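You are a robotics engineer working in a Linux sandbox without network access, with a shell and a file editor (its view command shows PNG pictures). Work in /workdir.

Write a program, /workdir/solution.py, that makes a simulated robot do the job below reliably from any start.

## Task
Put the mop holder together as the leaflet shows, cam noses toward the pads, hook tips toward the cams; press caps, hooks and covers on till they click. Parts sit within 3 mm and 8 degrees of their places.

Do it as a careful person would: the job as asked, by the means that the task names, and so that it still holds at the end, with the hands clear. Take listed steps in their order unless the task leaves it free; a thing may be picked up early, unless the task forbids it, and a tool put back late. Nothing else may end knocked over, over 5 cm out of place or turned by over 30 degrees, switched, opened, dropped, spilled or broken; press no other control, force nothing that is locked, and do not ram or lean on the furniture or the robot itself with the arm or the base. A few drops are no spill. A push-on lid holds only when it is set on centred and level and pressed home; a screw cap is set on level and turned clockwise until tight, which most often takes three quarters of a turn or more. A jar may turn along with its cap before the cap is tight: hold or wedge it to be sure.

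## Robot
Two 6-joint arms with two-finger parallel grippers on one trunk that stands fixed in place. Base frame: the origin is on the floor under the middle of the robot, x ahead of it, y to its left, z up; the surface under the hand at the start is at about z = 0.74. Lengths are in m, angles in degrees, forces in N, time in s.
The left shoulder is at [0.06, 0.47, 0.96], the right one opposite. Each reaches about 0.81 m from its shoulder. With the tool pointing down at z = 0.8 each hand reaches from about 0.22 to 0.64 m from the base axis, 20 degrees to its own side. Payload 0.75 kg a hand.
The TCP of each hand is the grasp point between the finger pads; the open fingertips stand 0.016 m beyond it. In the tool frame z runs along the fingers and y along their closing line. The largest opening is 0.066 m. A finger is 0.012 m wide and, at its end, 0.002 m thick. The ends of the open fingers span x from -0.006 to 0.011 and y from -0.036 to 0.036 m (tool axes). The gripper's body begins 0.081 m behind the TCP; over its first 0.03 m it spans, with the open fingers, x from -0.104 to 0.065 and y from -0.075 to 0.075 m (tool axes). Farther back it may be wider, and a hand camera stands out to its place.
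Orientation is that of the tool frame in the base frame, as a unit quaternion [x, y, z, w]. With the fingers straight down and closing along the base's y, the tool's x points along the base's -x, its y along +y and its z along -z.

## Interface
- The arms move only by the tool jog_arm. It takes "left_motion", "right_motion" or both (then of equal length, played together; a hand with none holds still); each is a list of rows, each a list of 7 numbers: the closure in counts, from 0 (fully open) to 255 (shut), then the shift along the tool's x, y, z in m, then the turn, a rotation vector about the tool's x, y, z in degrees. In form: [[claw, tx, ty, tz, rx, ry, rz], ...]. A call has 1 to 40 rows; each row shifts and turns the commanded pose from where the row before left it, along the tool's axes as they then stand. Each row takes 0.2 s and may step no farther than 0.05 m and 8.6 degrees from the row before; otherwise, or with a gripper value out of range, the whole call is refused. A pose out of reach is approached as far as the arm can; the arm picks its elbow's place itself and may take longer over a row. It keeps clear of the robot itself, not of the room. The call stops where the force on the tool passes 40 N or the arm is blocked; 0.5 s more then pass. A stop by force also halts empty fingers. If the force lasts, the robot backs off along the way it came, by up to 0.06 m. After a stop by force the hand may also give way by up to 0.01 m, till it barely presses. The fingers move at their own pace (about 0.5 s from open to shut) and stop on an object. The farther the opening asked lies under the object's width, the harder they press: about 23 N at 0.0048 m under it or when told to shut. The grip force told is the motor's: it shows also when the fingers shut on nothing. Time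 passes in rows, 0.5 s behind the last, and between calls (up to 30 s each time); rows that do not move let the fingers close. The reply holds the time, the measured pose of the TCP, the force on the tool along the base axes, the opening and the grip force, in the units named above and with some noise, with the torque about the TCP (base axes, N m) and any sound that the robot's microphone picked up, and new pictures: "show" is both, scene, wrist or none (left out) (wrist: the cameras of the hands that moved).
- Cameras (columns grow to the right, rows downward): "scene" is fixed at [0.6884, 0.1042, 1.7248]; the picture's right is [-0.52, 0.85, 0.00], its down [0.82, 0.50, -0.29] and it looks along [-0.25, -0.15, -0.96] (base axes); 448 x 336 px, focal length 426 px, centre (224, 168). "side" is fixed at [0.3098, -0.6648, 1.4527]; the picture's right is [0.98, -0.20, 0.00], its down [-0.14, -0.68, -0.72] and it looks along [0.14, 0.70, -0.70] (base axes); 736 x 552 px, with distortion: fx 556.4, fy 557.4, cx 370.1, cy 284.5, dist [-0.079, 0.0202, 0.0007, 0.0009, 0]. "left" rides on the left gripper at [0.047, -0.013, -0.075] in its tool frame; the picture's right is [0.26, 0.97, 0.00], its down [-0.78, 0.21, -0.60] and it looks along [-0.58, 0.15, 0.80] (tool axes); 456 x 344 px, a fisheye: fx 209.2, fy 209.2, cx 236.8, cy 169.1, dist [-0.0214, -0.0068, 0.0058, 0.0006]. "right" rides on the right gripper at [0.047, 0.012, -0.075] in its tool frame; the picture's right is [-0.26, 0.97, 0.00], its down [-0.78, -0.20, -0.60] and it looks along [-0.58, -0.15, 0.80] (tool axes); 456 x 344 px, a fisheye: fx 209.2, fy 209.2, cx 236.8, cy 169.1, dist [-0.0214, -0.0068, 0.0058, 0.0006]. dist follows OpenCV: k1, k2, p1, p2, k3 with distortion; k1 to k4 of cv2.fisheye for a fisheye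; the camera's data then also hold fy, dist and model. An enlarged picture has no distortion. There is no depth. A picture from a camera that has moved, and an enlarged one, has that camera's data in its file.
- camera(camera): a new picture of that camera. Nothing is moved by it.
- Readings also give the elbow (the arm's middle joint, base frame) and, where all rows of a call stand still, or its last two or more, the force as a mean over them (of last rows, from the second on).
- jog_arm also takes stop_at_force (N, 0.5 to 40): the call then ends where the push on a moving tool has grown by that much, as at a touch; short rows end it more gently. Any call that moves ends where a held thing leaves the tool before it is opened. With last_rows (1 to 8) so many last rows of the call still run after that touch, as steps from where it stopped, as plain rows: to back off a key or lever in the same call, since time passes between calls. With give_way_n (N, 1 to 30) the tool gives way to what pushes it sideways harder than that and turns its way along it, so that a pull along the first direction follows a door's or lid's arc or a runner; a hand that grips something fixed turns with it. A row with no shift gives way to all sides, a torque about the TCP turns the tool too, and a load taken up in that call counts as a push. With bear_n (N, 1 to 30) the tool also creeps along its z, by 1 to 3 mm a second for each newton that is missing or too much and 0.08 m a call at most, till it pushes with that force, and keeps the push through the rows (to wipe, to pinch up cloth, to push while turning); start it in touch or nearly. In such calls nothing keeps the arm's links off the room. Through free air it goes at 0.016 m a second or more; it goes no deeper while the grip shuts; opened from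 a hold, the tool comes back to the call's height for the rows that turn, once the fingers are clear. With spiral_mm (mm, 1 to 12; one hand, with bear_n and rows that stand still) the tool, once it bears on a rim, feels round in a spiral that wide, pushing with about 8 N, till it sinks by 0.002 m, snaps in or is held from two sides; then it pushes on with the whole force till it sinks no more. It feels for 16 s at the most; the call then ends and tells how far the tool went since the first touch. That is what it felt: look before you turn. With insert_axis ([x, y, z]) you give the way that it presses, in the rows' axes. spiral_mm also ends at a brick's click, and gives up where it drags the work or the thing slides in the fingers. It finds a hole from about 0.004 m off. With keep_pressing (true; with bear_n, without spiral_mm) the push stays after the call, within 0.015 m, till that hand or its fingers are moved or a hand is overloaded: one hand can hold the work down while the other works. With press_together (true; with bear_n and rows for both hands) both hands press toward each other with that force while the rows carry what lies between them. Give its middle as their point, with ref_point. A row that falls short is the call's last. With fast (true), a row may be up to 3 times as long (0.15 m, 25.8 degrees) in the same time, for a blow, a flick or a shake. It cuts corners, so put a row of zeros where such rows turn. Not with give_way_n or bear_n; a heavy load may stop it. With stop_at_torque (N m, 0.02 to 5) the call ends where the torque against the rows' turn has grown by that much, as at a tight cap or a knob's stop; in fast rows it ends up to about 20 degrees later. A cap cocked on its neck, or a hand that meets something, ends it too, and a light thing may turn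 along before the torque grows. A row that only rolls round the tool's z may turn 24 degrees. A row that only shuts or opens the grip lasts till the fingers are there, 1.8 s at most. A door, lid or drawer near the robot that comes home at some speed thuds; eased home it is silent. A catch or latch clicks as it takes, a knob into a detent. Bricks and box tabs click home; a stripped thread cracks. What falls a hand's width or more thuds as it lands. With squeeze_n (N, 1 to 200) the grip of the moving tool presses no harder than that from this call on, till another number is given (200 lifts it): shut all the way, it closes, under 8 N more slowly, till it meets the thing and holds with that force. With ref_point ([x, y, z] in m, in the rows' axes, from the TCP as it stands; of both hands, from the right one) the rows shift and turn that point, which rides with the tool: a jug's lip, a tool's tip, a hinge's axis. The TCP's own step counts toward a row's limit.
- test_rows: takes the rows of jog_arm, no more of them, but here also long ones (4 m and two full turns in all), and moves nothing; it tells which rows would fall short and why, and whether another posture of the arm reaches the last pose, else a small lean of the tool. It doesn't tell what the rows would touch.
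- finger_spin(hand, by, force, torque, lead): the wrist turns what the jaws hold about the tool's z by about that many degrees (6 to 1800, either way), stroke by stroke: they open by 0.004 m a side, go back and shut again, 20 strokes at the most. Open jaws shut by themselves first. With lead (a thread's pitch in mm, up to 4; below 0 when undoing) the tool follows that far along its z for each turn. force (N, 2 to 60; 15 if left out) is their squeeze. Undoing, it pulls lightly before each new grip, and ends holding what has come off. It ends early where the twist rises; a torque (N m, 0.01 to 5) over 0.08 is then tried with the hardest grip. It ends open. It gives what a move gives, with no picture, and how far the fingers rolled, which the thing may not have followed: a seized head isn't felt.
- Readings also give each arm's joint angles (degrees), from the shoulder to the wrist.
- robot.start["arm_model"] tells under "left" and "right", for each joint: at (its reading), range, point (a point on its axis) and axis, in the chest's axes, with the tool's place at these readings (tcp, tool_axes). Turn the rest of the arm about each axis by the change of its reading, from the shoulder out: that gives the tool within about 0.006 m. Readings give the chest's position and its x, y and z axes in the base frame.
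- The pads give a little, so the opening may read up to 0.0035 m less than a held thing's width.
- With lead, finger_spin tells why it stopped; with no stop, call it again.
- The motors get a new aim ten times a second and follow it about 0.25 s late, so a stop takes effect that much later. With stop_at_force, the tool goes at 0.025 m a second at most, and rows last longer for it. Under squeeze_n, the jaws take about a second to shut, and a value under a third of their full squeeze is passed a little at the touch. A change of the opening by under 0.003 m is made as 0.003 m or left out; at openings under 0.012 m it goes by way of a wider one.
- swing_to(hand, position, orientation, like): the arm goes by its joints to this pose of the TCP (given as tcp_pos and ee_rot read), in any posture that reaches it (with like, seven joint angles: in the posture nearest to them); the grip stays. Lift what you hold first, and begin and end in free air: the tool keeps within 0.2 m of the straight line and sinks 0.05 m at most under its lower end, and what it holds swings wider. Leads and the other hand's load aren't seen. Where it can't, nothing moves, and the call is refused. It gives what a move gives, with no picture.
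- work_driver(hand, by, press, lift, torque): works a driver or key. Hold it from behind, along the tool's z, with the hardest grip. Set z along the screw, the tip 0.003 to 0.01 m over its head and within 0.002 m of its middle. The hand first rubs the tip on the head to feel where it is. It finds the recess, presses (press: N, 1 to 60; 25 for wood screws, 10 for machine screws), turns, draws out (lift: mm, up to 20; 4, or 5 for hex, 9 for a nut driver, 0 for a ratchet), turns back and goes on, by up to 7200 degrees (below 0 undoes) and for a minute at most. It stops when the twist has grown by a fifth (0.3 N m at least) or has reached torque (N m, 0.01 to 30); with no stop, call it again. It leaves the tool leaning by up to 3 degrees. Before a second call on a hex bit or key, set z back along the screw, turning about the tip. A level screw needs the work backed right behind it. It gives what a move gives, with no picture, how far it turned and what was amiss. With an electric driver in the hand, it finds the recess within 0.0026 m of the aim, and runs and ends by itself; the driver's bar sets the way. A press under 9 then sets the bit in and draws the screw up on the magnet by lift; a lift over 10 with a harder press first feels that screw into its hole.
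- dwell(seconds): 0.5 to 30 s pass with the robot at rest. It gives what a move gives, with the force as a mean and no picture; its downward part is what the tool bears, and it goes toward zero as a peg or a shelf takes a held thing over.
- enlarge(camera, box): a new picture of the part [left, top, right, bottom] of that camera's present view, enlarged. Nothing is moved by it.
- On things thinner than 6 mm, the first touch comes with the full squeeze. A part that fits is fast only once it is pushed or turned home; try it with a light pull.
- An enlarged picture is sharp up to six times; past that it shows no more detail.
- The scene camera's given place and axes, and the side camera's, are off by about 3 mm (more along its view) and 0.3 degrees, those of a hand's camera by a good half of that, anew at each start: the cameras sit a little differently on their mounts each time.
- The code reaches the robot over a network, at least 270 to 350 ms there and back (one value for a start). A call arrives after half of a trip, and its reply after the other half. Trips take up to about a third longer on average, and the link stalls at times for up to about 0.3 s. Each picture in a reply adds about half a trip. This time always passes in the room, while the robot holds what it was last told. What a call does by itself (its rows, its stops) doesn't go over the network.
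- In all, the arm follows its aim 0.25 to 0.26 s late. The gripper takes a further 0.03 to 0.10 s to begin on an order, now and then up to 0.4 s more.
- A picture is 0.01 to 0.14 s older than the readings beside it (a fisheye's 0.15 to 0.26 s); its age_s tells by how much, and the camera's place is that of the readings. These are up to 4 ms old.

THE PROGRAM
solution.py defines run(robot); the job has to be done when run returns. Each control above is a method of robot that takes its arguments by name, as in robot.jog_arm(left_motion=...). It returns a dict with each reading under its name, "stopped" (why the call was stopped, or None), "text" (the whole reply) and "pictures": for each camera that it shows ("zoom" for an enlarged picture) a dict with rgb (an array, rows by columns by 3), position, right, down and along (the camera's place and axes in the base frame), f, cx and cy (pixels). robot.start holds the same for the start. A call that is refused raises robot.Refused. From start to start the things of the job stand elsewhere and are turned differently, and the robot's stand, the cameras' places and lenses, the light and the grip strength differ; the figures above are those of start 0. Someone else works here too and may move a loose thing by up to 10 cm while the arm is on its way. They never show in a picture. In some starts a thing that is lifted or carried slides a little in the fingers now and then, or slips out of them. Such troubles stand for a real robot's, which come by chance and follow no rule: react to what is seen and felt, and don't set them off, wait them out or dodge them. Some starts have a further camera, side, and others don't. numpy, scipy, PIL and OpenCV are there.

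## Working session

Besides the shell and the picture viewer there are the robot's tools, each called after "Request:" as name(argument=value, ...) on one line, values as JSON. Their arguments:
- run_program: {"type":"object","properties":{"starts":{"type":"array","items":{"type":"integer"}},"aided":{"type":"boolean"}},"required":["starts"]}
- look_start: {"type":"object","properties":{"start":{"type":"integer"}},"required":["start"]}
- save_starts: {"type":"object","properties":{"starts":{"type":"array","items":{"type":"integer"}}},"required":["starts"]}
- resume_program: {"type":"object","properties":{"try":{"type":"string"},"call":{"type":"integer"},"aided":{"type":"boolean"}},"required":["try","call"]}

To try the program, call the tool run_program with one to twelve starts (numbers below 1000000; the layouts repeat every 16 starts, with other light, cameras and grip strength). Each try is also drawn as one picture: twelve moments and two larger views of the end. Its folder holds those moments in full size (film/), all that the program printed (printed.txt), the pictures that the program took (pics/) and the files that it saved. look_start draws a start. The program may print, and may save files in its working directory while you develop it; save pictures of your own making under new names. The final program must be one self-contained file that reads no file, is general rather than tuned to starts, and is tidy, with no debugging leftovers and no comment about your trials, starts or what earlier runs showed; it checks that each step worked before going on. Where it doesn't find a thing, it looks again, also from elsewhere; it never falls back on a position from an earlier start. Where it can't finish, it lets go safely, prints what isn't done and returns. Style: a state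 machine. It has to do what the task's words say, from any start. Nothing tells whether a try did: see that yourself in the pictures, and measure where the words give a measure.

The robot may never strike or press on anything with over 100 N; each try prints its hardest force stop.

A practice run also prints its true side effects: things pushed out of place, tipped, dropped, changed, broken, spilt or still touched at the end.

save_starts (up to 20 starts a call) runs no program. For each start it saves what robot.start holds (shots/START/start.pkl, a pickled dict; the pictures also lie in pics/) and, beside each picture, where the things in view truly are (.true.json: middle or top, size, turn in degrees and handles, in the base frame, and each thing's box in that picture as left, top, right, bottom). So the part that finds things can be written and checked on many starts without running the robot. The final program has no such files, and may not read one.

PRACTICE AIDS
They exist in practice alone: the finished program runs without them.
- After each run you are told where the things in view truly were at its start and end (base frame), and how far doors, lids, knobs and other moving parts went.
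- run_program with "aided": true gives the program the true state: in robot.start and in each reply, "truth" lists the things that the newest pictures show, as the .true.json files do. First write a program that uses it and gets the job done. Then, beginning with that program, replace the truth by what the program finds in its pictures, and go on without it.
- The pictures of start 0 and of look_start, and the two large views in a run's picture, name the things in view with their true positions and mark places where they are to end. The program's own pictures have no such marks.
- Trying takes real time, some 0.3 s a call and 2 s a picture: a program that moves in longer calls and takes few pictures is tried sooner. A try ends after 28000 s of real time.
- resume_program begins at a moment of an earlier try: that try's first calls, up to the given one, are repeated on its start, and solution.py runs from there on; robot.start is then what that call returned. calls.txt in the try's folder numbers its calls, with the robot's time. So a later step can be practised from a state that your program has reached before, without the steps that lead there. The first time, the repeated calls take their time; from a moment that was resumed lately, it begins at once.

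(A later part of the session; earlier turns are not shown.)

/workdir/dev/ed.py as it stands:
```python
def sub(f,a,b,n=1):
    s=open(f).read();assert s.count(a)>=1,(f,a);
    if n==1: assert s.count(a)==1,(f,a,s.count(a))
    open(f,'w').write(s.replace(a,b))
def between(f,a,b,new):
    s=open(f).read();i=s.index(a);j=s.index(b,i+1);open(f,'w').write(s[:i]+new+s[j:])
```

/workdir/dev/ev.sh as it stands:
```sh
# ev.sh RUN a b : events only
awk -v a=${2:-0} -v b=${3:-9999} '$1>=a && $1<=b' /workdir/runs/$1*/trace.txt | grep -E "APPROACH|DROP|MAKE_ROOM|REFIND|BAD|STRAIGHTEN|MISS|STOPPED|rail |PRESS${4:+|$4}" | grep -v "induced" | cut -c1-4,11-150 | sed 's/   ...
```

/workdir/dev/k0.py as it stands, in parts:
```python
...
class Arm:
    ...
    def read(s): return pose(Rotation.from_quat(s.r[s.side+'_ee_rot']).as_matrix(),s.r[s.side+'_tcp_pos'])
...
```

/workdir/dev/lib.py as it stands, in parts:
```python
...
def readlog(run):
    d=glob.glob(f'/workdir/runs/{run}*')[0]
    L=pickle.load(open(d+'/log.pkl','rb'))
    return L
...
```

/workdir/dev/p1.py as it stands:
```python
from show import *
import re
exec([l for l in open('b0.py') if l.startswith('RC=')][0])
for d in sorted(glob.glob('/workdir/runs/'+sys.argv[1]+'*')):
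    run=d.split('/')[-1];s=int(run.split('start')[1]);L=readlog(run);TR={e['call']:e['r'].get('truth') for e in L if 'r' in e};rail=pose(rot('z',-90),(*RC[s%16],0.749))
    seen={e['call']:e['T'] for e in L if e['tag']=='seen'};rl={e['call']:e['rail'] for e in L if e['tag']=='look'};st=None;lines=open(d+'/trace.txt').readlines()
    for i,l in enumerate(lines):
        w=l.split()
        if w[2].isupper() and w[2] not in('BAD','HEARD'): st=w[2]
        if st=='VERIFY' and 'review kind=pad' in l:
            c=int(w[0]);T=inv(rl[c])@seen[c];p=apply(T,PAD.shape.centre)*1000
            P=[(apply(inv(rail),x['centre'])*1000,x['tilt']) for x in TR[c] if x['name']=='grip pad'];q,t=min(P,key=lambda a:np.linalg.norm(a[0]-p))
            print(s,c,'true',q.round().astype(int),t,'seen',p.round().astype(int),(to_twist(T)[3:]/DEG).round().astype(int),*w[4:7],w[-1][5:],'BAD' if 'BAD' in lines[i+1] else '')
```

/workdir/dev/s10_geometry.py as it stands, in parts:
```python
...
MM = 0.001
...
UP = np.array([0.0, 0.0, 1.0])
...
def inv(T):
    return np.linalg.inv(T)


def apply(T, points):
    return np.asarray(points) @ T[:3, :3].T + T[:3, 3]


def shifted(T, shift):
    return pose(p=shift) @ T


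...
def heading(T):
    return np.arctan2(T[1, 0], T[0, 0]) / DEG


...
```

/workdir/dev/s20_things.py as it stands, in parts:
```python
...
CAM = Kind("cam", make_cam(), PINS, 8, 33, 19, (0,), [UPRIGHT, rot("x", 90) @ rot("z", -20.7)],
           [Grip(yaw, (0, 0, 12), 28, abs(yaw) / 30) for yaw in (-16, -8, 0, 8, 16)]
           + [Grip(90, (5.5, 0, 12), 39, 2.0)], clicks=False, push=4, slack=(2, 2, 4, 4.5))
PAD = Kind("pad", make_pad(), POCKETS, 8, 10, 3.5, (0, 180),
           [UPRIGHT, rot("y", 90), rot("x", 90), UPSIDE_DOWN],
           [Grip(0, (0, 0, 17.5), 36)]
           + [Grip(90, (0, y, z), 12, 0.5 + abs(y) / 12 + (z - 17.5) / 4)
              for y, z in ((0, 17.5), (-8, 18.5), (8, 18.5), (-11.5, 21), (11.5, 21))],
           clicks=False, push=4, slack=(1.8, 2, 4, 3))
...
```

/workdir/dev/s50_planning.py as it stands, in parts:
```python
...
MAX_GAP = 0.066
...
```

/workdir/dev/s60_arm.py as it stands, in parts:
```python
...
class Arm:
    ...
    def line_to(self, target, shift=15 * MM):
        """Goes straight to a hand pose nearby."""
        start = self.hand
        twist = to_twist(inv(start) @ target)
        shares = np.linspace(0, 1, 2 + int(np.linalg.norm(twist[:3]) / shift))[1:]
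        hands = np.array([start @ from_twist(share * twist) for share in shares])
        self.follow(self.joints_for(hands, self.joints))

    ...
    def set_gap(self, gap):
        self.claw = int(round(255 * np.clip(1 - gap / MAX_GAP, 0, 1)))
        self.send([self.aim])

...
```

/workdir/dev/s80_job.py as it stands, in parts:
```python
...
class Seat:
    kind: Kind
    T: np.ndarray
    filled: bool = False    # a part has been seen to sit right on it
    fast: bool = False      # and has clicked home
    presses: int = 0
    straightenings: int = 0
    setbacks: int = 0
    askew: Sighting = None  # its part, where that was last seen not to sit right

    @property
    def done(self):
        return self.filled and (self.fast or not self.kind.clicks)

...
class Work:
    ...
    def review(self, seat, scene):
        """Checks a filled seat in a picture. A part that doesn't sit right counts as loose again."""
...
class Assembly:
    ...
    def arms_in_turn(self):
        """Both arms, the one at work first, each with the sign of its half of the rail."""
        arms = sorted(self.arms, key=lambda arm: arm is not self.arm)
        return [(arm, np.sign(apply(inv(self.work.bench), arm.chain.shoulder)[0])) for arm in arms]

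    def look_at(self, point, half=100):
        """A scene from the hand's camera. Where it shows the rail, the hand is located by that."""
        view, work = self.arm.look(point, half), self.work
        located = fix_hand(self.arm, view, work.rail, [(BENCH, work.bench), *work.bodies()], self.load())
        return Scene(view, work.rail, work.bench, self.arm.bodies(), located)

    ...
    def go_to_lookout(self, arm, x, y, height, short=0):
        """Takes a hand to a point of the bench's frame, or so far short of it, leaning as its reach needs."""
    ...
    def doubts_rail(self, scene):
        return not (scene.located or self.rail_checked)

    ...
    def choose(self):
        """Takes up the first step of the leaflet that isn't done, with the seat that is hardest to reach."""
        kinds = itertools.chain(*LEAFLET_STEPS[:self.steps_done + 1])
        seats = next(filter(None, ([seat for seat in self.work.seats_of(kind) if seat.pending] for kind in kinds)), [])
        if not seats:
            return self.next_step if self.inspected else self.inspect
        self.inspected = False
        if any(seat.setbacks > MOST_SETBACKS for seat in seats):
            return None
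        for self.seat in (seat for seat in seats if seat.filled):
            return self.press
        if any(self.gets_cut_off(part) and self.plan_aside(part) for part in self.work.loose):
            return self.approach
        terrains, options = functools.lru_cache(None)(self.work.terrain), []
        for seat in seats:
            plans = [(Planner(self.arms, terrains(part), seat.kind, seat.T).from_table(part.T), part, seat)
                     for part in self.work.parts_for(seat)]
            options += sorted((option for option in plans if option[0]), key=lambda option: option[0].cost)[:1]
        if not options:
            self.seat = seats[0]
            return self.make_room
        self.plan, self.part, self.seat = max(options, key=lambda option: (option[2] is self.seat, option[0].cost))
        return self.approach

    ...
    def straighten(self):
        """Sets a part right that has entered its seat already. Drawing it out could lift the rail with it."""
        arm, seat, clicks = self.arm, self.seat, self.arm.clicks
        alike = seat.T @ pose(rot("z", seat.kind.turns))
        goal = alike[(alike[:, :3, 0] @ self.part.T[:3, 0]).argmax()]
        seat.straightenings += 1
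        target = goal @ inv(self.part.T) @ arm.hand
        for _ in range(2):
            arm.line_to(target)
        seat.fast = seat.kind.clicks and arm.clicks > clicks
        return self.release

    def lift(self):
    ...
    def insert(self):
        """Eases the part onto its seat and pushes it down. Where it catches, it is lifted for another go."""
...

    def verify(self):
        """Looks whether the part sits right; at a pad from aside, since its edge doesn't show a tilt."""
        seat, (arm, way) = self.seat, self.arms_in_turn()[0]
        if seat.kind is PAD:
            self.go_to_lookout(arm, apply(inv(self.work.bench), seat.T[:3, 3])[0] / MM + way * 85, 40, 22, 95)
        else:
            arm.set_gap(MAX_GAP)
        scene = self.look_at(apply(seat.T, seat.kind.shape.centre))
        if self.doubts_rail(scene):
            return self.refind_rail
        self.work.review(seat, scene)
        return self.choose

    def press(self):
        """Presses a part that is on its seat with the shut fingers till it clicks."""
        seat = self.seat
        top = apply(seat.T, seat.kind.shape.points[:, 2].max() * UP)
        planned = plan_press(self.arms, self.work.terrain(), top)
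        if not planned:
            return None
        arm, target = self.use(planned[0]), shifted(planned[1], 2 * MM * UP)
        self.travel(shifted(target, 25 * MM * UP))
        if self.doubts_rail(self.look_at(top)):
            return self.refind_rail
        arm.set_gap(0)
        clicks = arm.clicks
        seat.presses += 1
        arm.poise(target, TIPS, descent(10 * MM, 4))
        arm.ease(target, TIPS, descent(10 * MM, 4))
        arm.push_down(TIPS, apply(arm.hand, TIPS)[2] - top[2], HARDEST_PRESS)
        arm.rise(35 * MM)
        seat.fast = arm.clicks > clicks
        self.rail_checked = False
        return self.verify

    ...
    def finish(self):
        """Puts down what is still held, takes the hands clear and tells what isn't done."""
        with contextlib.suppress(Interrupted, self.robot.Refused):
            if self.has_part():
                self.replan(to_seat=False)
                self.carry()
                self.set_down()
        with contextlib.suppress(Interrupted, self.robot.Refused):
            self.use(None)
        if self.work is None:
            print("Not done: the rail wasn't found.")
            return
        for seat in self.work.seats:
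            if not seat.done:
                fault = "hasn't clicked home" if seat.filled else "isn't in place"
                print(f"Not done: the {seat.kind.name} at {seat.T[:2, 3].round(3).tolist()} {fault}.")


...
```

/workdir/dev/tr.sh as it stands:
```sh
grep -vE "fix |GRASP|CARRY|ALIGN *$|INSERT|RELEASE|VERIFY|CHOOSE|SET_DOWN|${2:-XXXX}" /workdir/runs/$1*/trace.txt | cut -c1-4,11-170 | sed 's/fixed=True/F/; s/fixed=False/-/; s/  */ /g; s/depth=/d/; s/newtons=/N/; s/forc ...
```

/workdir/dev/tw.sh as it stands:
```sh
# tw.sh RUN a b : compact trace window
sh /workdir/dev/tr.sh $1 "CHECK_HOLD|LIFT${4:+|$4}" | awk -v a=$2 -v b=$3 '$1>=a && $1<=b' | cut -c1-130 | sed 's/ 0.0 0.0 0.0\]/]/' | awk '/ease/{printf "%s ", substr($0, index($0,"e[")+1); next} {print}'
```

Request:
run_program(starts=[162,164,168,172,163,166], aided=true)

```text
start 162: the program ran to its end; ended at 1583 s after 1006 calls; force stops 0; side effects: none; picture: runs/026_start162/film.png
truly, at the start (base frame, m): grip cam middle [0.494, 0.343, 0.761], turned 153.0 degrees; grip pad middle [0.64, -0.01, 0.763], turned 28.0 degrees; grip cam middle [0.506, 0.184, 0.761], turned -55.0 degrees; grip pad middle [0.381, -0.259, 0.763], turned 55.0 degrees; grip cam middle [0.669, 0.243, 0.761], turned 121.0 degrees; grip pad middle [0.551, -0.29, 0.763], turned 95.0 degrees; cam cap middle [0.592, 0.21, 0.756], turned -29.0 degrees; cam cap middle [0.608, 0.357, 0.756], turned 41.0 degrees; cam cap middle [0.441, 0.305, 0.756], turned -122.0 degrees; tool hook middle [0.47, -0.235, 0.782], turned -90.0 degrees; tool hook middle [0.47, -0.295, 0.782], turned -90.0 degrees; tool hook middle [0.47, -0.355, 0.782], turned -90.0 degrees; screw cover middle [0.689, 0.18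, 0.756], turned 78.0 degrees; screw cover middle [0.439, -0.126, 0.756], turned 119.0 degrees; mop holder work board middle [0.535, -0.055, 0.751], turned -90.0 degrees; holder rail middle [0.565, -0.055, 0.769], turned -90.0 degrees
truly, at the end (base frame, m): grip cam middle [0.581, 0.061, 0.769], turned -91.0 degrees; grip pad middle [0.579, 0.013, 0.771], turned 90.0 degrees; grip cam middle [0.581, -0.04, 0.769], turned -93.0 degrees; grip pad middle [0.579, -0.087, 0.771], turned -90.0 degrees; grip cam middle [0.582, -0.139, 0.769], turned -90.0 degrees; grip pad middle [0.58, -0.187, 0.771], turned -90.0 degrees; cam cap middle [0.582, -0.134, 0.789], turned -74.0 degrees; cam cap middle [0.581, 0.066, 0.789], turned -66.0 degrees; cam cap middle [0.581, -0.034, 0.789], turned -157.0 degrees; tool hook middle [0.54, 0.066, 0.785], turned -89.0 degrees; tool hook middle [0.54, -0.034, 0.785], turned -90.0 degrees; tool hook middle [0.446, -0.034, 0.755], turned 161.0 degrees; screw cover middle [0.689, 0.18, 0.756], turned 78.0 degrees; screw cover middle [0.439, -0.126, 0.756], turned 119.0 degrees; glass spray bottle middle [0.386, 0.655, 0.816], turned -78.0 degrees; folded blue t-shirt middle [0.48, -0.61, 0.771], turned -89.0 degrees
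Not done: the hook at [0.537, -0.136] isn't in place.
Not done: the cover at [0.567, 0.111] isn't in place.
Not done: the cover at [0.567, -0.223] isn't in place.

start 164: the program ran to its end; ended at 1531 s after 994 calls; force stops 0; side effects: none; picture: runs/026_start164/film.png
truly, at the start (base frame, m): grip cam middle [0.6, 0.213, 0.761], turned -171.0 degrees; grip pad middle [0.534, -0.356, 0.763], turned -126.0 degrees; grip cam middle [0.519, 0.333, 0.761], turned -101.0 degrees; grip pad middle [0.421, -0.372, 0.763], turned 167.0 degrees; grip cam middle [0.452, 0.289, 0.761], turned 34.0 degrees; grip pad middle [0.462, -0.16, 0.763], turned -173.0 degrees; cam cap middle [0.675, 0.272, 0.756], turned -2.0 degrees; cam cap middle [0.658, 0.32, 0.756], turned -176.0 degrees; cam cap middle [0.643, 0.171, 0.756], turned -101.0 degrees; tool hook middle [0.47, -0.235, 0.782], turned -90.0 degrees; tool hook middle [0.47, -0.295, 0.782], turned -90.0 degrees; tool hook middle [0.47, -0.355, 0.782], turned -90.0 degrees; screw cover middle [0.358, 0.043, 0.756], turned 126.0 degrees; screw cover middle [0.455, -0.111, 0.756], turned 95.0 degrees; mop holder work board middle [0.535, -0.055, 0.751], turned -90.0 degrees; holder rail middle [0.565, -0.055, 0.769], turned -90.0 degrees
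truly, at the end (base frame, m): grip cam middle [0.581, 0.06, 0.769], turned -92.0 degrees; grip pad middle [0.578, -0.187, 0.771], turned 90.0 degrees; grip cam middle [0.58, -0.14, 0.769], turned -92.0 degrees; grip pad middle [0.578, -0.087, 0.771], turned 90.0 degrees; grip cam middle [0.581, -0.039, 0.769], turned -87.0 degrees; grip pad middle [0.578, 0.013, 0.771], turned -90.0 degrees; cam cap middle [0.58, -0.034, 0.789], turned -59.0 degrees; cam cap middle [0.58, -0.134, 0.789], turned 14.0 degrees; cam cap middle [0.58, 0.066, 0.789], turned -116.0 degrees; tool hook middle [0.539, 0.066, 0.785], turned -90.0 degrees; tool hook middle [0.539, -0.034, 0.785], turned -91.0 degrees; tool hook middle [0.539, -0.134, 0.785], turned -91.0 degrees; screw cover middle [0.564, 0.113, 0.765], turned -89.0 degrees; screw cover middle [0.564, -0.221, 0.765], turned 89.0 degrees; glass spray bottle middle [0.386, 0.655, 0.816], turned -78.0 degrees; folded blue t-shirt middle [0.48, -0.61, 0.771], turned -89.0 degrees

start 168: the program ran to its end; ended at 1302 s after 855 calls; force stops 0; side effects: none; picture: runs/026_start168/film.png
truly, at the start (base frame, m): grip cam middle [0.519, 0.303, 0.761], turned 48.0 degrees; grip pad middle [0.588, -0.079, 0.763], turned 28.0 degrees; grip cam middle [0.64, 0.25, 0.761], turned 30.0 degrees; grip pad middle [0.29, -0.235, 0.751], turned 137.0 degrees; grip cam middle [0.591, 0.182, 0.761], turned -51.0 degrees; grip pad middle [0.348, -0.347, 0.763], turned 43.0 degrees; cam cap middle [0.627, 0.326, 0.756], turned 83.0 degrees; cam cap middle [0.529, 0.225, 0.756], turned -21.0 degrees; cam cap middle [0.333, 0.038, 0.756], turned -97.0 degrees; tool hook middle [0.42, -0.235, 0.782], turned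 -90.0 degrees; tool hook middle [0.42, -0.295, 0.782], turned -90.0 degrees; tool hook middle [0.42, -0.355, 0.782], turned -90.0 degrees; screw cover middle [0.479, 0.179, 0.756], turned -71.0 degrees; screw cover middle [0.331, -0.096, 0.756], turned 155.0 degrees; mop holder work board middle [0.485, -0.055, 0.751], turned -90.0 degrees; holder rail middle [0.515, -0.055, 0.769], turned -90.0 degrees
truly, at the end (base frame, m): grip cam middle [0.531, -0.04, 0.769], turned -91.0 degrees; grip pad middle [0.53, -0.188, 0.771], turned 90.0 degrees; grip cam middle [0.531, 0.06, 0.769], turned -89.0 degrees; grip pad middle [0.529, -0.088, 0.771], turned -90.0 degrees; grip cam middle [0.531, -0.14, 0.769], turned -89.0 degrees; grip pad middle [0.529, 0.012, 0.771], turned 90.0 degrees; cam cap middle [0.53, 0.065, 0.789], turned -21.0 degrees; cam cap middle [0.531, -0.135, 0.789], turned -72.0 degrees; cam cap middle [0.531, -0.035, 0.789], turned -110.0 degrees; tool hook middle [0.523, -0.121, 0.766], turned -63.0 degrees; tool hook middle [0.49, -0.035, 0.785], turned -90.0 degrees; tool hook middle [0.489, 0.065, 0.785], turned -90.0 degrees; screw cover middle [0.479, 0.179, 0.756], turned -71.0 degrees; screw cover middle [0.331, -0.096, 0.756], turned 155.0 degrees; glass spray bottle middle [0.336, 0.655, 0.816], turned -78.0 degrees; folded blue t-shirt middle [0.43, -0.61, 0.771], turned -89.0 degrees
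Not done: the hook at [0.484, -0.134] isn't in place.
Not done: the cover at [0.514, 0.113] isn't in place.
Not done: the cover at [0.514, -0.221] isn't in place.

start 172: the program ran to its end; ended at 1026 s after 674 calls; force stops 0; side effects: none; picture: runs/026_start172/film.png
truly, at the start (base frame, m): grip cam middle [0.563, 0.238, 0.761], turned 75.0 degrees; grip pad middle [0.408, -0.518, 0.763], turned -110.0 degrees; grip cam middle [0.44, 0.22, 0.761], turned 152.0 degrees; grip pad middle [0.546, -0.265, 0.763], turned -23.0 degrees; grip cam middle [0.541, 0.151, 0.761], turned -21.0 degrees; grip pad middle [0.421, -0.394, 0.763], turned 68.0 degrees; cam cap middle [0.35, 0.287, 0.756], turned 144.0 degrees; cam cap middle [0.417, 0.16, 0.756], turned -45.0 degrees; cam cap middle [0.27, 0.092, 0.756], turned 129.0 degrees; tool hook middle [0.37, -0.285, 0.782], turned -90.0 degrees; tool hook middle [0.37, -0.345, 0.782], turned -90.0 degrees; tool hook middle [0.37, -0.405, 0.782], turned -90.0 degrees; screw cover middle [0.314, 0.214, 0.756], turned 58.0 degrees; screw cover middle [0.578, -0.052, 0.756], turned -15.0 degrees; mop holder work board middle [0.435, -0.105, 0.751], turned -90.0 degrees; holder rail middle [0.465, -0.105, 0.769], turned -90.0 degrees
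truly, at the end (base frame, m): grip cam middle [0.481, 0.009, 0.769], turned -90.0 degrees; grip pad middle [0.479, -0.239, 0.771], turned -90.0 degrees; grip cam middle [0.481, -0.092, 0.769], turned -90.0 degrees; grip pad middle [0.479, -0.039, 0.771], turned 90.0 degrees; grip cam middle [0.482, -0.191, 0.769], turned -90.0 degrees; grip pad middle [0.479, -0.138, 0.771], turned 90.0 degrees; cam cap middle [0.481, -0.086, 0.789], turned 21.0 degrees; cam cap middle [0.481, 0.014, 0.789], turned -75.0 degrees; cam cap middle [0.481, -0.186, 0.789], turned 45.0 degrees; tool hook middle [0.44, 0.014, 0.785], turned -91.0 degrees; tool hook middle [0.452, -0.111, 0.771], turned 63.0 degrees; tool hook middle [0.44, -0.086, 0.785], turned -90.0 degrees; screw cover middle [0.314, 0.214, 0.756], turned 58.0 degrees; screw cover middle [0.578, -0.052, 0.756], turned -15.0 degrees; glass spray bottle middle [0.286, 0.605, 0.816], turned -78.0 degrees; short divider middle [0.379, 0.644, 0.765], turned -90.0 degrees
Not done: the hook at [0.435, -0.184] isn't in place.
Not done: the cover at [0.465, 0.063] isn't in place.
Not done: the cover at [0.465, -0.271] isn't in place.

start 163: the program ran to its end; ended at 1026 s after 631 calls; force stops 0; side effects: none; picture: runs/026_start163/film.png
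truly, at the start (base frame, m): grip cam middle [0.543, 0.337, 0.761], turned 152.0 degrees; grip pad middle [0.595, -0.009, 0.763], turned 72.0 degrees; grip cam middle [0.621, 0.419, 0.761], turned -23.0 degrees; grip pad middle [0.374, -0.041, 0.763], turned -161.0 degrees; grip cam middle [0.629, 0.354, 0.761], turned -140.0 degrees; grip pad middle [0.617, -0.214, 0.763], turned 21.0 degrees; cam cap middle [0.485, 0.432, 0.756], turned 77.0 degrees; cam cap middle [0.48, 0.336, 0.756], turned -85.0 degrees; cam cap middle [0.375, 0.472, 0.756], turned -89.0 degrees; tool hook middle [0.42, -0.085, 0.782], turned -90.0 degrees; tool hook middle [0.42, -0.145, 0.782], turned -90.0 degrees; tool hook middle [0.42, -0.205, 0.782], turned -90.0 degrees; screw cover middle [0.329, 0.185, 0.756], turned 46.0 degrees; screw cover middle [0.319, -0.003, 0.756], turned 15.0 degrees; mop holder work board middle [0.485, 0.095, 0.751], turned -90.0 degrees; holder rail middle [0.515, 0.095, 0.769], turned -90.0 degrees
truly, at the end (base frame, m): grip cam middle [0.53, 0.11, 0.769], turned -91.0 degrees; grip pad middle [0.528, -0.038, 0.771], turned -89.0 degrees; grip cam middle [0.53, 0.01, 0.769], turned -92.0 degrees; grip pad middle [0.528, 0.062, 0.771], turned -89.0 degrees; grip cam middle [0.53, 0.21, 0.769], turned -91.0 degrees; grip pad middle [0.528, 0.162, 0.771], turned 90.0 degrees; cam cap middle [0.53, 0.015, 0.789], turned 119.0 degrees; cam cap middle [0.387, 0.102, 0.756], turned -171.0 degrees; cam cap middle [0.53, 0.115, 0.789], turned -58.0 degrees; tool hook middle [0.42, -0.085, 0.782], turned -90.0 degrees; tool hook middle [0.42, -0.145, 0.782], turned -90.0 degrees; tool hook middle [0.42, -0.205, 0.782], turned -90.0 degrees; screw cover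 middle [0.329, 0.185, 0.756], turned 46.0 degrees; screw cover middle [0.319, -0.003, 0.756], turned 15.0 degrees; folded blue t-shirt middle [0.43, -0.46, 0.771], turned -89.0 degrees; security tag middle [0.345, -0.608, 0.751], turned -65.0 degrees
Not done: the cap at [0.542, 0.217] isn't in place.
Not done: the hook at [0.496, 0.217] isn't in place.
Not done: the hook at [0.496, 0.117] isn't in place.
Not done: the hook at [0.496, 0.017] isn't in place.
Not done: the cover at [0.526, 0.264] isn't in place.
Not done: the cover at [0.526, -0.07] isn't in place.

start 166: the program ran to its end; ended at 1340 s after 840 calls; force stops 0; side effects: none; picture: runs/026_start166/film.png
truly, at the start (base frame, m): grip cam middle [0.496, 0.382, 0.761], turned 70.0 degrees; grip pad middle [0.372, -0.049, 0.763], turned 157.0 degrees; grip cam middle [0.593, 0.346, 0.761], turned 112.0 degrees; grip pad middle [0.344, -0.143, 0.763], turned -179.0 degrees; grip cam middle [0.614, 0.447, 0.761], turned -170.0 degrees; grip pad middle [0.595, -0.166, 0.763], turned 82.0 degrees; cam cap middle [0.57, 0.291, 0.756], turned 36.0 degrees; cam cap middle [0.47, 0.445, 0.756], turned -83.0 degrees; cam cap middle [0.613, 0.213, 0.756], turned 92.0 degrees; tool hook middle [0.42, -0.135, 0.782], turned -90.0 degrees; tool hook middle [0.42, -0.195, 0.782], turned -90.0 degrees; tool hook middle [0.42, -0.255, 0.782], turned -90.0 degrees; screw cover middle [0.386, 0.25, 0.756], turned 77.0 degrees; screw cover middle [0.319, 0.065, 0.756], turned 12.0 degrees; mop holder work board middle [0.485, 0.045, 0.751], turned -90.0 degrees; yellow duster middle [0.485, 0.578, 0.756], its own corners [[0.551, 0.635, 0.741], [0.607, 0.565, 0.741], [0.362, 0.496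, 0.741], [0.435, 0.675, 0.741]], 37% lying open
truly, at the end (base frame, m): grip cam middle [0.532, -0.039, 0.769], turned -88.0 degrees; grip pad middle [0.529, 0.013, 0.771], turned 90.0 degrees; grip cam middle [0.531, 0.06, 0.769], turned -90.0 degrees; grip pad middle [0.529, 0.113, 0.771], turned 90.0 degrees; grip cam middle [0.531, 0.161, 0.769], turned -90.0 degrees; grip pad middle [0.529, -0.087, 0.771], turned 90.0 degrees; cam cap middle [0.531, 0.066, 0.789], turned 5.0 degrees; cam cap middle [0.531, 0.166, 0.789], turned -65.0 degrees; cam cap middle [0.531, -0.034, 0.789], turned 107.0 degrees; tool hook middle [0.49, 0.066, 0.785], turned -90.0 degrees; tool hook middle [0.49, 0.166, 0.785], turned -89.0 degrees; tool hook middle [0.49, -0.034, 0.785], turned -90.0 degrees; screw cover middle [0.515, 0.213, 0.765], turned 90.0 degrees; screw cover middle [0.515, -0.121, 0.765], turned 90.0 degrees; folded blue t-shirt middle [0.43, -0.51, 0.771], turned -89.0 degrees; folded blue t-shirt middle [0.44, -0.505, 0.75], turned -91.0 degrees
```

```bash
cd /workdir/dev && python3 p1.py 026 | sed 's/  */ /g' | awk '/BAD/ || !/\] 0 seen/ {print; next} {n++} END{print n, "good accepted"}'; sh ev.sh 026_start162 780 | cut -c1-1500; sh ev.sh 026_start163 470 | cut -c1-1500; sh ev.sh 026_start168 640 | cut -c1-1200;  sh ev.sh 026_start172 500 | cut -c1-1200
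```

```text
162 339 true [-68 14 27] 19 seen [-67 14 26] [-19 1 0] o0.84 s0.98 v0.94 =0.32 BAD
162 427 true [132 14 27] 19 seen [133 14 27] [18 0 1] o0.93 s0.94 v0.97 =0.24 BAD
162 447 true [117 7 22] 119 seen [132 14 29] [ -3 -11 0] o0.70 s0.49 v0.97 =0.19 BAD
163 238 true [133 14 27] 19 seen [133 14 27] [18 0 0] o0.92 s0.95 v0.94 =0.29 BAD
163 257 true [132 15 27] 20 seen [133 15 27] [19 0 1] o0.90 s0.91 v0.94 =0.33 BAD
163 395 true [-67 14 26] 18 seen [-67 14 26] [-17 2 0] o0.85 s0.95 v0.96 =0.28 BAD
164 443 true [132 20 28] 25 seen [133 18 28] [15 0 3] o0.90 s0.81 v0.96 =0.43 BAD
164 473 true [133 14 27] 19 seen [133 14 27] [17 0 0] o0.94 s0.95 v0.96 =0.24 BAD
164 493 true [132 12 27] 20 seen [133 12 27] [-20 0 0] o0.96 s0.93 v0.96 =0.35 BAD
166 227 true [-67 13 27] 19 seen [-69 12 31] [12 -1 -3] o0.88 s0.92 v0.98 =0.13 BAD
168 281 true [-67 13 26] 18 seen [-66 12 28] [13 -4 4] o0.86 s0.88 v0.95 =0.34 BAD
168 303 true [-68 14 27] 20 seen [-67 15 27] [18 0 -1] o0.83 s0.81 v0.96 =0.25 BAD
168 322 true [-68 15 27] 20 seen [-67 15 27] [18 0 -1] o0.84 s0.81 v0.96 =0.28 BAD
172 360 true [34 13 27] 19 seen [33 14 26] [-18 0 0] o0.88 s0.93 v0.97 =0.25 BAD
172 379 true [33 14 26] 18 seen [33 15 27] [-17 -3 0] o0.88 s0.95 v0.97 =0.36 BAD
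21 good accepted
| 780 A hook [-110 -140 5] -> -120 left c8.5 w12 tilt -47>30| 821 A hook [240 -95 33] -> -20 right c7.8 w12 tilt 25>25| 861 A hook [302 -94 32] -> 80 right c5.1 w12 tilt 5>5| 879 DROP fault hook| 890 BAD SEAT hook| 890 A hook [ 83 -36 40] -> 80 right c6.2 w12 tilt 25>5| 893 MAKE_ROOM | 893 A hook [ 96 -61 13] -> 80 S right c3.8 w61 tilt 2>0| 907 MAKE_ROOM | 907 A hook [ 96 -61 13] -> 80 S right c3.9 w61 tilt 0>-0| 921 MAKE_ROOM | 921 A hook [ 95 -61 14] -> 80 S right c4.0 w61 tilt 2>0| 935 MAKE_ROOM | 935 A hook [ 93 -59 13] -> 80 S right c5.3 w61 tilt 30>30| 950 MAKE_ROOM | 950 A hook [ 94 -58 14] -> 80 S right c4.3 w61 tilt -1>-0| 978 MAKE_ROOM | 978 A hook [ -20 -120 6] -> 80 S right c0.5 w61 tilt -10>-10
| 475 DROP fault cap| 487 BAD SEAT cap| 487 A cap [80 16 50] -> 80 left c6.5 w21 tilt 25>25| 490 A cap [-337 -29 7] -> 80 left c7.9 w21 tilt 30>30| 528 A cap [-377 -139 7] -> -20 left c5.4 w21 tilt 5>5| 565 MAKE_ROOM | 565 A cap [55 13 21] -> -120 S left c6.6 w21 tilt 32>60| 568 MAKE_ROOM (x2)| 580 A cap [54 13 19] -> -120 S left c6.3 w21 tilt 21>60| 585 MAKE_ROOM (x3)| 600 A cap [55 14 19] -> -120 S left c4.7 w21 tilt 24>60
| 659 A hook [300 -95 34] -> -120 right c13.4 w8 tilt 45>45| 699 A hook [240 -95 33] -> -20 right c5.7 w12 tilt 14>15| 737 A hook [180 -94 32] -> 80 right c5.1 w12 tilt -0>0| 755 DROP fault hook| 766 BAD SEAT hook| 766 A hook [ 80 -20 36] -> 80 right c5.6 w12 tilt -7>5| 781 A hook [ 77 -19 33] -> 80 right c6.6 w12 tilt 2>-10| 784 A hook [ 77 -16 35] -> 80 right c6.9 w12 tilt 5>-15| 791 PRESS | 807 BAD SEAT hook| 807 A hook [ 78 -21 39] -> 80 right c6.3 w12 tilt 10>20| 823 A hook [ 77 -20 36] -> 80 right c8.1 w12 tilt -21>-35| 839 A hook [ 77 -20 29] -> 80 right c7.3 w12 tilt 11>25| 842 MAKE_ROOM | 846 A hook [ 72 -13 49] -> 80 right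 c8.3 w12 tilt 16>30| 849 MAKE_ROOM 
| 532 A hook [180 -95 33] -> -120 right c6.2 w12 tilt 15>15| 571 A hook [240 -94 32] -> -20 right c5.1 w12 tilt -0>0| 590 DROP fault hook| 601 BAD SEAT hook| 601 A hook [-13 -29 47] -> -20 right c5.6 w12 tilt 6>0| 604 A hook [300 -95 33] -> -20 right c5.1 w12 tilt -0>0| 640 MAKE_ROOM | 644 A hook [ 10 -12 20] -> 80 right c10.5 w12 tilt 25>-40| 647 MAKE_ROOM | 651 A hook [ 10 -12 19] -> 80 right c10.9 w12 tilt 21>-45| 658 A hook [ 10 -11 20] -> 80 right c12.0 w12 tilt -16>50| 661 MAKE_ROOM | 665 A hook [ 10 -12 19] -> 80 right c12.0 w12 tilt -15>50| 668 MAKE_ROOM 
```

```bash
cd /workdir/dev && for s in 162 163 164 166 168 172; do sh ev.sh 026_start$s | tr '|' '\n' | grep -A3 "BAD SEAT pad" | grep -v "^--" | tr '\n' '|' | sed 's/BAD SEAT pad/BAD/g; s/A pad //g' | cut -c1-700; echo; done; sh tw.sh 026_start162 427 447 'fix|saw' | cut -c1-200;  sh tw.sh 026_start163 238 257 'fix|saw' | cut -c1-200
```

```text
 339 BAD| 339 [-67 14 26] -> -67 left c19.2 w12 tilt 41>60| 351 STRAIGHTEN | 359 [ 203 -184 13] -> 33 right c7.7 w12 tilt 24>25| 427 BAD| 427 [133 14 27] -> 133 right c6.1 w12 tilt -8>10| 439 STRAIGHTEN | 447 BAD| 447 [132 14 29] -> 133 right c7.0 w36 tilt 14>25| 462 [132 14 29] -> 133 right c16.9 w36 tilt 49>60| 465 [115 2 22] -> 133 S right c21.0 w36 tilt 3>20|

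 238 BAD| 238 [133 14 27] -> 133 right c9.9 w12 tilt 43>25| 249 STRAIGHTEN | 257 BAD| 257 [133 15 27] -> 133 right c10.0 w12 tilt 44>25| 293 [ 138 -141 14] -> 33 left c6.8 w12 tilt 20>20| 333 [310 102 14] -> -67 S right c10.5 w36 tilt 15>15| 395 BAD| 395 [-67 14 26] -> -67 left c6.3 w12 tilt -2>15| 407 STRAIGHTEN | 418 BAD| 424 [-67 15 26] -> -67 left c6.3 w12 tilt -1>20| 438 STRAIGHTEN | 455 A cap [-240 -34 7] -> 80 left c7.0 w21 tilt 25>25|

 443 BAD| 443 [133 18 28] -> 133 right c6.3 w12 tilt 25>10| 461 DROP fault pad| 473 BAD| 473 [133 14 27] -> 133 right c6.1 w12 tilt -7>10| 485 STRAIGHTEN | 493 BAD| 493 [133 12 27] -> 133 right c6.9 w12 tilt 5>25| 522 MISS | 553 A cap [-327 110 7] -> -20 left c13.8 w21 tilt 45>45|

 227 BAD| 227 [-69 12 31] -> -67 left c5.9 w12 tilt 17>5| 269 [211 80 14] -> 133 right c6.2 w12 tilt 15>15| 291 DROP fault pad| 808 BAD| 808 [-67 15 26] -> -67 left c12.0 w12 tilt 5>25| 820 STRAIGHTEN |

 281 BAD| 281 [-66 12 28] -> -67 left c10.8 w12 tilt -48>-35| 295 STRAIGHTEN | 303 BAD| 303 [-67 15 27] -> -67 left c10.7 w12 tilt 53>35| 314 STRAIGHTEN | 322 BAD| 322 [-67 15 27] -> -67 left c10.7 w12 tilt 53>35| 359 [24 73 14] -> 133 right c8.3 w36 tilt 25>25| 399 [ 180 -225 5] -> 33 S right c17.1 w36 tilt 4>-15| 476 BAD| 476 [-67 15 26] -> -67 left c11.9 w12 tilt 29>50| 488 STRAIGHTEN | 505 A cap [ -93 -182 7] -> -20 right c6.4 w21 tilt 20>20|

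 360 BAD| 360 [33 14 26] -> 33 right c5.8 w12 tilt -13>5| 371 STRAIGHTEN | 379 BAD| 379 [33 15 27] -> 33 right c6.1 w12 tilt -12>5| 390 STRAIGHTEN | 407 A cap [-265 -48 7] -> -120 left c6.0 w21 tilt 15>15|

 427 review kind=pad o0.93 s0.94 v0.97 misfit=[4.6 5.4 17.9 0.6] rival=0.24
 427 BAD SEAT kind=pad
 427 APPROACH pad at [133 14 27.] -> 133 right c6.1 w12 tilt -8>10 q[29 54 55 -2 62 36.]
[-0.5 -1.0 0] [0.5 0.0 0.6] [-0.6 0.1 -0.6] [-0.2 0.3 -0.6]  438 at e[0.2 -0.3 0.7 -0.1 -0.2 0.0]
 439 grip g10.5 width=12.0
 439 STRAIGHTEN 
 447 review kind=pad o0.70 s0.49 v0.97 misfit=[1.9 7.4 11.6 0.7] rival=0.19
 447 BAD SEAT kind=pad
 447 APPROACH pad at [132 14 29.] -> 133 right c7.0 w36 tilt 14>25 q[ 19 54 59 31 61 -79.]
 238 review kind=pad o0.92 s0.95 v0.94 misfit=[4.7 5.3 18.0 0.0] rival=0.29
 238 BAD SEAT kind=pad
 238 APPROACH pad at [133 14 27.] -> 133 right c9.9 w12 tilt 43>25 q[ 50 61 46 -27 61 59.]
[-1.5 1.7 -0.4] [-1.1 0.8 -0.7] [-0.7 -0.5 0.1] [0.1 -0.1 -0.6]  248 at e[-0.6 0.5 0.1 -0.6 0.4 -0.2]
 249 grip g10.4 width=12.0
 249 STRAIGHTEN 
 257 review kind=pad o0.90 s0.91 v0.94 misfit=[5.7 5.6 19.0 1.2] rival=0.33
 257 BAD SEAT kind=pad
 257 APPROACH pad at [133 15 27.] -> 133 right c10.0 w12 tilt 44>25 q[ 50 61 45 -27 61 59.]
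```

```bash
cd /workdir/runs && for r in 025* 026*; do awk -v r=$r '/^ *[0-9]+ +[0-9]+s [A-Z]/{st=$3} /review/{l=$0} /BAD/{print substr(r,10), st, l}' $r/trace.txt; done | grep -v "VERIFY.*kind=pad" | grep -v "^15[02]" | sed 's/  */ /g; s/review //; s/kind=//; s/misfit=//; s/ [0-9]*s / /' | cut -c1-130; cat 026*/trace.txt | awk '/^ *[0-9]+ +[0-9]+s [A-Z]/{st=$3} /review kind=pad/{if(st=="INSPECT")print $NF}' | sort | uniq -c | tail -8 | tr '\n' ' '
```

```text
146 VERIFY 704 hook o0.93 s0.78 v0.98 [1.2 6.2 12.3 7.7] rival=0.20
146 VERIFY 939 cover o0.96 s0.91 v0.99 [3.1 3.1 3.0 1.2] rival=0.06
147 VERIFY 222 cam o0.98 s0.99 v0.92 [0.3 0.7 0.2 17.4] rival=-0.01
148 VERIFY 742 cap o0.12 s0.05 v0.72 [0.5 9.8 1.4 1.3] rival=0.10
156 VERIFY 503 cap o0.00 s0.00 v0.48 [0.6 10.9 1.7 0.2] rival=0.06
162 VERIFY 138 cam o0.96 s0.98 v0.92 [0.7 0.3 0.3 12.8] rival=0.00
162 VERIFY 890 hook o0.29 s0.17 v0.84 [1.1 4.6 20.3 3.8] rival=0.39
163 INSPECT 418 pad o0.77 s0.94 v0.99 [4.1 4.4 21.1 0.7] rival=0.06
163 VERIFY 487 cap o0.00 s0.00 v0.57 [0.0 10.0 0.1 0.1] rival=0.06
164 VERIFY 177 cam o0.97 s0.99 v0.90 [1.2 0.0 0.5 15.0] rival=0.01
166 VERIFY 580 hook o0.89 s0.64 v0.94 [2.3 1.1 12.5 5.2] rival=0.13
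166 INSPECT 770 cam o0.79 s0.95 v0.47 [0.5 0.3 0.3 7.1] rival=-0.03
166 INSPECT 808 pad o0.78 s0.94 v0.98 [4.2 4.6 20.0 0.5] rival=0.08
168 VERIFY 78 cam o0.98 s0.99 v0.91 [0.5 0.6 0.2 11.8] rival=-0.00
168 VERIFY 100 cam o0.96 s0.99 v0.91 [0.4 0.1 0.3 5.0] rival=0.00
168 VERIFY 230 cam o0.98 s0.97 v0.89 [1.2 0.1 0.1 7.7] rival=-0.00
168 INSPECT 476 pad o0.86 s0.87 v0.97 [4.3 4.6 20.6 0.6] rival=0.08
168 VERIFY 766 hook o0.88 s0.55 v0.97 [1.7 2.1 12.6 0.1] rival=0.13
168 VERIFY 807 hook o0.89 s0.63 v0.98 [1.7 5.0 10.7 13.2] rival=0.24
172 VERIFY 237 cam o0.95 s0.99 v0.89 [0.4 0.5 0.1 11.0] rival=0.00
172 VERIFY 601 hook o0.60 s0.24 v0.97 [4.2 11.7 7.6 0.1] rival=0.25
      1 rival=0.00       1 rival=0.01       5 rival=0.02       3 rival=0.03       1 rival=0.04       4 rival=0.05       3 rival=0.06       2 rival=0.08 
```

```bash
cd /workdir/dev && cat > /tmp/e4.py <<'EOF'
import sys; sys.path.insert(0,'/workdir/dev')
from ed import *
f='s80_job.py'
s=open(f).read().replace('.fast','.sure');open(f,'w').write(s)
sub(f,'''    fast: bool = False      # and has clicked home
''','''    sure: bool = False      # and it has clicked home or, for a pad, has been seen from aside
''')
sub(f,'(self.sure or not self.kind.clicks)','(self.sure or self.kind is CAM)')
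sub(f,'''            return self.press
        if any(self.gets''','''            return self.press if self.seat.kind.clicks else self.verify
        if any(self.gets''')
between(f,'    def verify(self):','    def press(self)','''    def verify(self):
        """Looks whether the part sits right; at a pad from aside, since its edge doesn't show a tilt."""
        seat = self.seat
        if seat.kind is PAD:
            x = apply(inv(self.work.bench), seat.T[:3, 3])[0] / MM
            arm, way = next((arm, way) for arm, way in self.arms_in_turn() if way * x > -100)
            self.go_to_lookout(arm, x + way * 85, 40, 22, 95)
        else:
            self.arm.set_gap(MAX_GAP)
        scene = self.look_at(apply(seat.T, seat.kind.shape.centre))
        if self.doubts_rail(scene):
            return self.refind_rail
        self.work.review(seat, scene)
        seat.sure |= seat.kind is PAD and seat.filled
        return self.choose

''')
between(f,'        seat.straightenings += 1','        seat.sure = seat.kind.clicks and','''        seat.straightenings += 1
        target, points = goal @ inv(self.part.T) @ arm.hand, seat.kind.shape.points
        high_side = (apply(self.part.T, points) - apply(goal, points))[:, 2].max()
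        for height in (max(high_side - 2 * MM, 0), 0):
            arm.line_to(shifted(target, height * UP))
            arm.line_to(shifted(target, 0.8 * height * UP))
''')
sub(f,'''"hasn't clicked home" if seat.filled else''','''"hasn't clicked home" if seat.filled and seat.kind.clicks else''')
EOF
python3 /tmp/e4.py; cat > p3.py <<'EOF'
from show import *
from multiprocessing import Pool
def one(d):
    run=d.split('/')[-1];L=readlog(run);TR={e['call']:e['r'].get('truth') for e in L if 'r' in e};o=[]
    for e in L:
        if e['tag']=='snap': st=e['state']
        if e['tag']=='look': lk=e
        if e['tag']=='seen' and e['what']=='review' and e['kind']=='cam':
            p=apply(e['T'],CAM.shape.centre);X=[x for x in TR[e['call']] if x['name']=='grip cam' and np.linalg.norm(p-x['centre'])<0.02]
            if X: o.append((st=='inspect',round(apply(inv(lk['rail']),e['T'][:3,3])[0]*100),len(lk['seated']),heading(inv(lk['rail'])@e['T']),X[0]['yaw']+90,int(run.split('start')[1]),e['call']))
    return o
R=np.array(sum(Pool(2).map(one,[d for d in sorted(glob.glob('/workdir/runs/02[3-6]*')) if d[-3:] not in('150','152')]),[]),float)
for ins in(0,1):
  for x in(-12,-2,8):
    for lo,hi in((0,6),(7,20)):
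        m=(R[:,0]==ins)&(R[:,1]==x)&(R[:,2]>=lo)&(R[:,2]<=hi)
        if m.any(): print(ins,x,lo,m.sum(),np.percentile(R[m,3]-R[m,4],(0,5,50,95,100)))
print(R[np.abs(R[:,4])>4.5].round(1).tolist())
EOF
python3 p3.py
```

```text
0 -12 0 40 [-0.87 -0.7  -0.15  0.38  0.61]
0 -12 7 1 [0.45 0.45 0.45 0.45 0.45]
0 -2 0 39 [-0.77 -0.61  0.04  1.    1.36]
0 8 0 37 [-0.72 -0.5   0.14  0.93  1.02]
0 8 7 2 [-0.8  -0.77 -0.48 -0.19 -0.15]
1 -12 0 48 [-2.31 -0.83 -0.21  0.62  1.16]
1 -12 7 72 [-3.26 -0.26  0.47  1.39  2.44]
1 -2 0 48 [-0.93 -0.61 -0.08  0.75  2.39]
1 -2 7 72 [-1.94 -1.52 -0.12  0.76  1.32]
1 8 0 47 [-1.44 -0.81 -0.21  0.4   0.57]
1 8 7 72 [-0.95 -0.37  0.39  1.64  2.51]
[[1.0, -12.0, 14.0, 16.7, 20.0, 124.0, 686.0], [1.0, -12.0, 6.0, -5.8, -6.0, 81.0, 368.0], [1.0, -12.0, 6.0, 42.7, 45.0, 84.0, 462.0], [0.0, -12.0, 3.0, -10.7, -11.0, 87.0, 163.0], [1.0, -2.0, 5.0, -23.6, -26.0, 87.0, 437.0], [1.0, 8.0, 6.0, 16.6, 18.0, 131.0, 333.0], [1.0, -12.0, 14.0, 5.0, 6.0, 131.0, 730.0], [1.0, 8.0, 14.0, -12.5, -15.0, 135.0, 734.0], [1.0, -2.0, 6.0, -5.4, -5.0, 139.0, 358.0], [0.0, -12.0, 3.0, 17.4, 18.0, 147.0, 222.0], [0.0, -2.0, 1.0, -12.8, -13.0, 162.0, 138.0], [0.0, 8.0, 2.0, -15.0, -16.0, 164.0, 177.0], [1.0, 8.0, 14.0, 7.1, 7.0, 166.0, 770.0], [0.0, -2.0, 1.0, 11.8, 12.0, 168.0, 78.0], [0.0, -2.0, 1.0, 5.0, 5.0, 168.0, 100.0], [0.0, -12.0, 3.0, -7.7, -8.0, 168.0, 230.0], [0.0, -12.0, 3.0, -11.0, -11.0, 172.0, 237.0]]
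```

```bash
cd /workdir/dev && python3 - <<'EOF'
from ed import *
f='s80_job.py'
between(f,'        target, points = goal @','        seat.sure = seat.kind.clicks and','''        target, points = goal @ inv(self.part.T) @ arm.hand, seat.kind.shape.points
        high_side = (apply(self.part.T, points) - apply(goal, points))[:, 2].max()
        for share in (1, 0.8, 0, 0):
            arm.line_to(shifted(target, share * max(high_side - 2 * MM, 0) * UP))
''')
EOF
cd ../runs; for r in 020* 023* 024*; do grep -B4 "RECOVER" $r/trace.txt | grep -v "ease\|fix" | cut -c1-4,11-80 | sed 's/  */ /g' | tr '\n' '|' | sed "s/^/${r#*start}: /; s/$/\n/"; done | cut -c1-420
```

```text
41:  454 at err=[0.1 -1.1 -0.4 0.3 -0.0 0.1]| 455 grip gap=13.3 width=8.0| 455 RECOVER |
104:  118 at err=[0.4 0.1 -0.1 0.5 0.2 -0.0]| 119 grip gap=0.0 width=28.0| 119 RECOVER |
107:  147 at err=[-0.9 -0.6 0.1 0.1 -0.1 -0.1]| 148 grip gap=0.0 width=28.0| 148 RECOVER |
120:  483 at err=[-0.1 0.2 -0.4 -0.6 -0.2 -0.0]| 484 grip gap=0.0 width=21.0| 484 RECOVER |
124:  117 at err=[-0.6 -0.0 -0.2 0.5 -0.4 0.3]| 118 grip gap=0.0 width=28.0| 118 RECOVER |
82:  324 grip gap=10.4 width=12.0| 324 LIFT | 325 HEARD None STOP stopped in row 3 (left hand): the force on the to| 325 STOPPED why=stopped in row 3 (left hand): the force on the tool p| 325 RECOVER |--| 429 CARRY | 430 HEARD None STOP stopped in row 2 (left hand): the force on the to| 430 STOPPED why=stopped in row 2 (left hand): the force on the tool p| 430 RECOVER |
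84:  472 at err=[-0.5 -1.7 -0.3 0.4 -0.6 0.3]| 473 grip gap=24.9 width=28.0| 473 TURN | 473 STOPPED why=row 5 steps farther than a row can; nothing moved| 473 RECOVER |--| 522 at err=[-0.2 0.6 -0.1 0.5 0.0 0.2]| 523 grip gap=0.0 width=21.0| 523 RECOVER |
130:  723 GRASP | 730 at err=[-16.1 1.2 -18.9 -0.2 -2.1 0.1]| 730 RECOVER |
141:  678 at err=[0.1 -1.0 -0.2 0.6 -0.0 -0.3]| 679 grip gap=0.0 width=58.0| 679 RECOVER |
```

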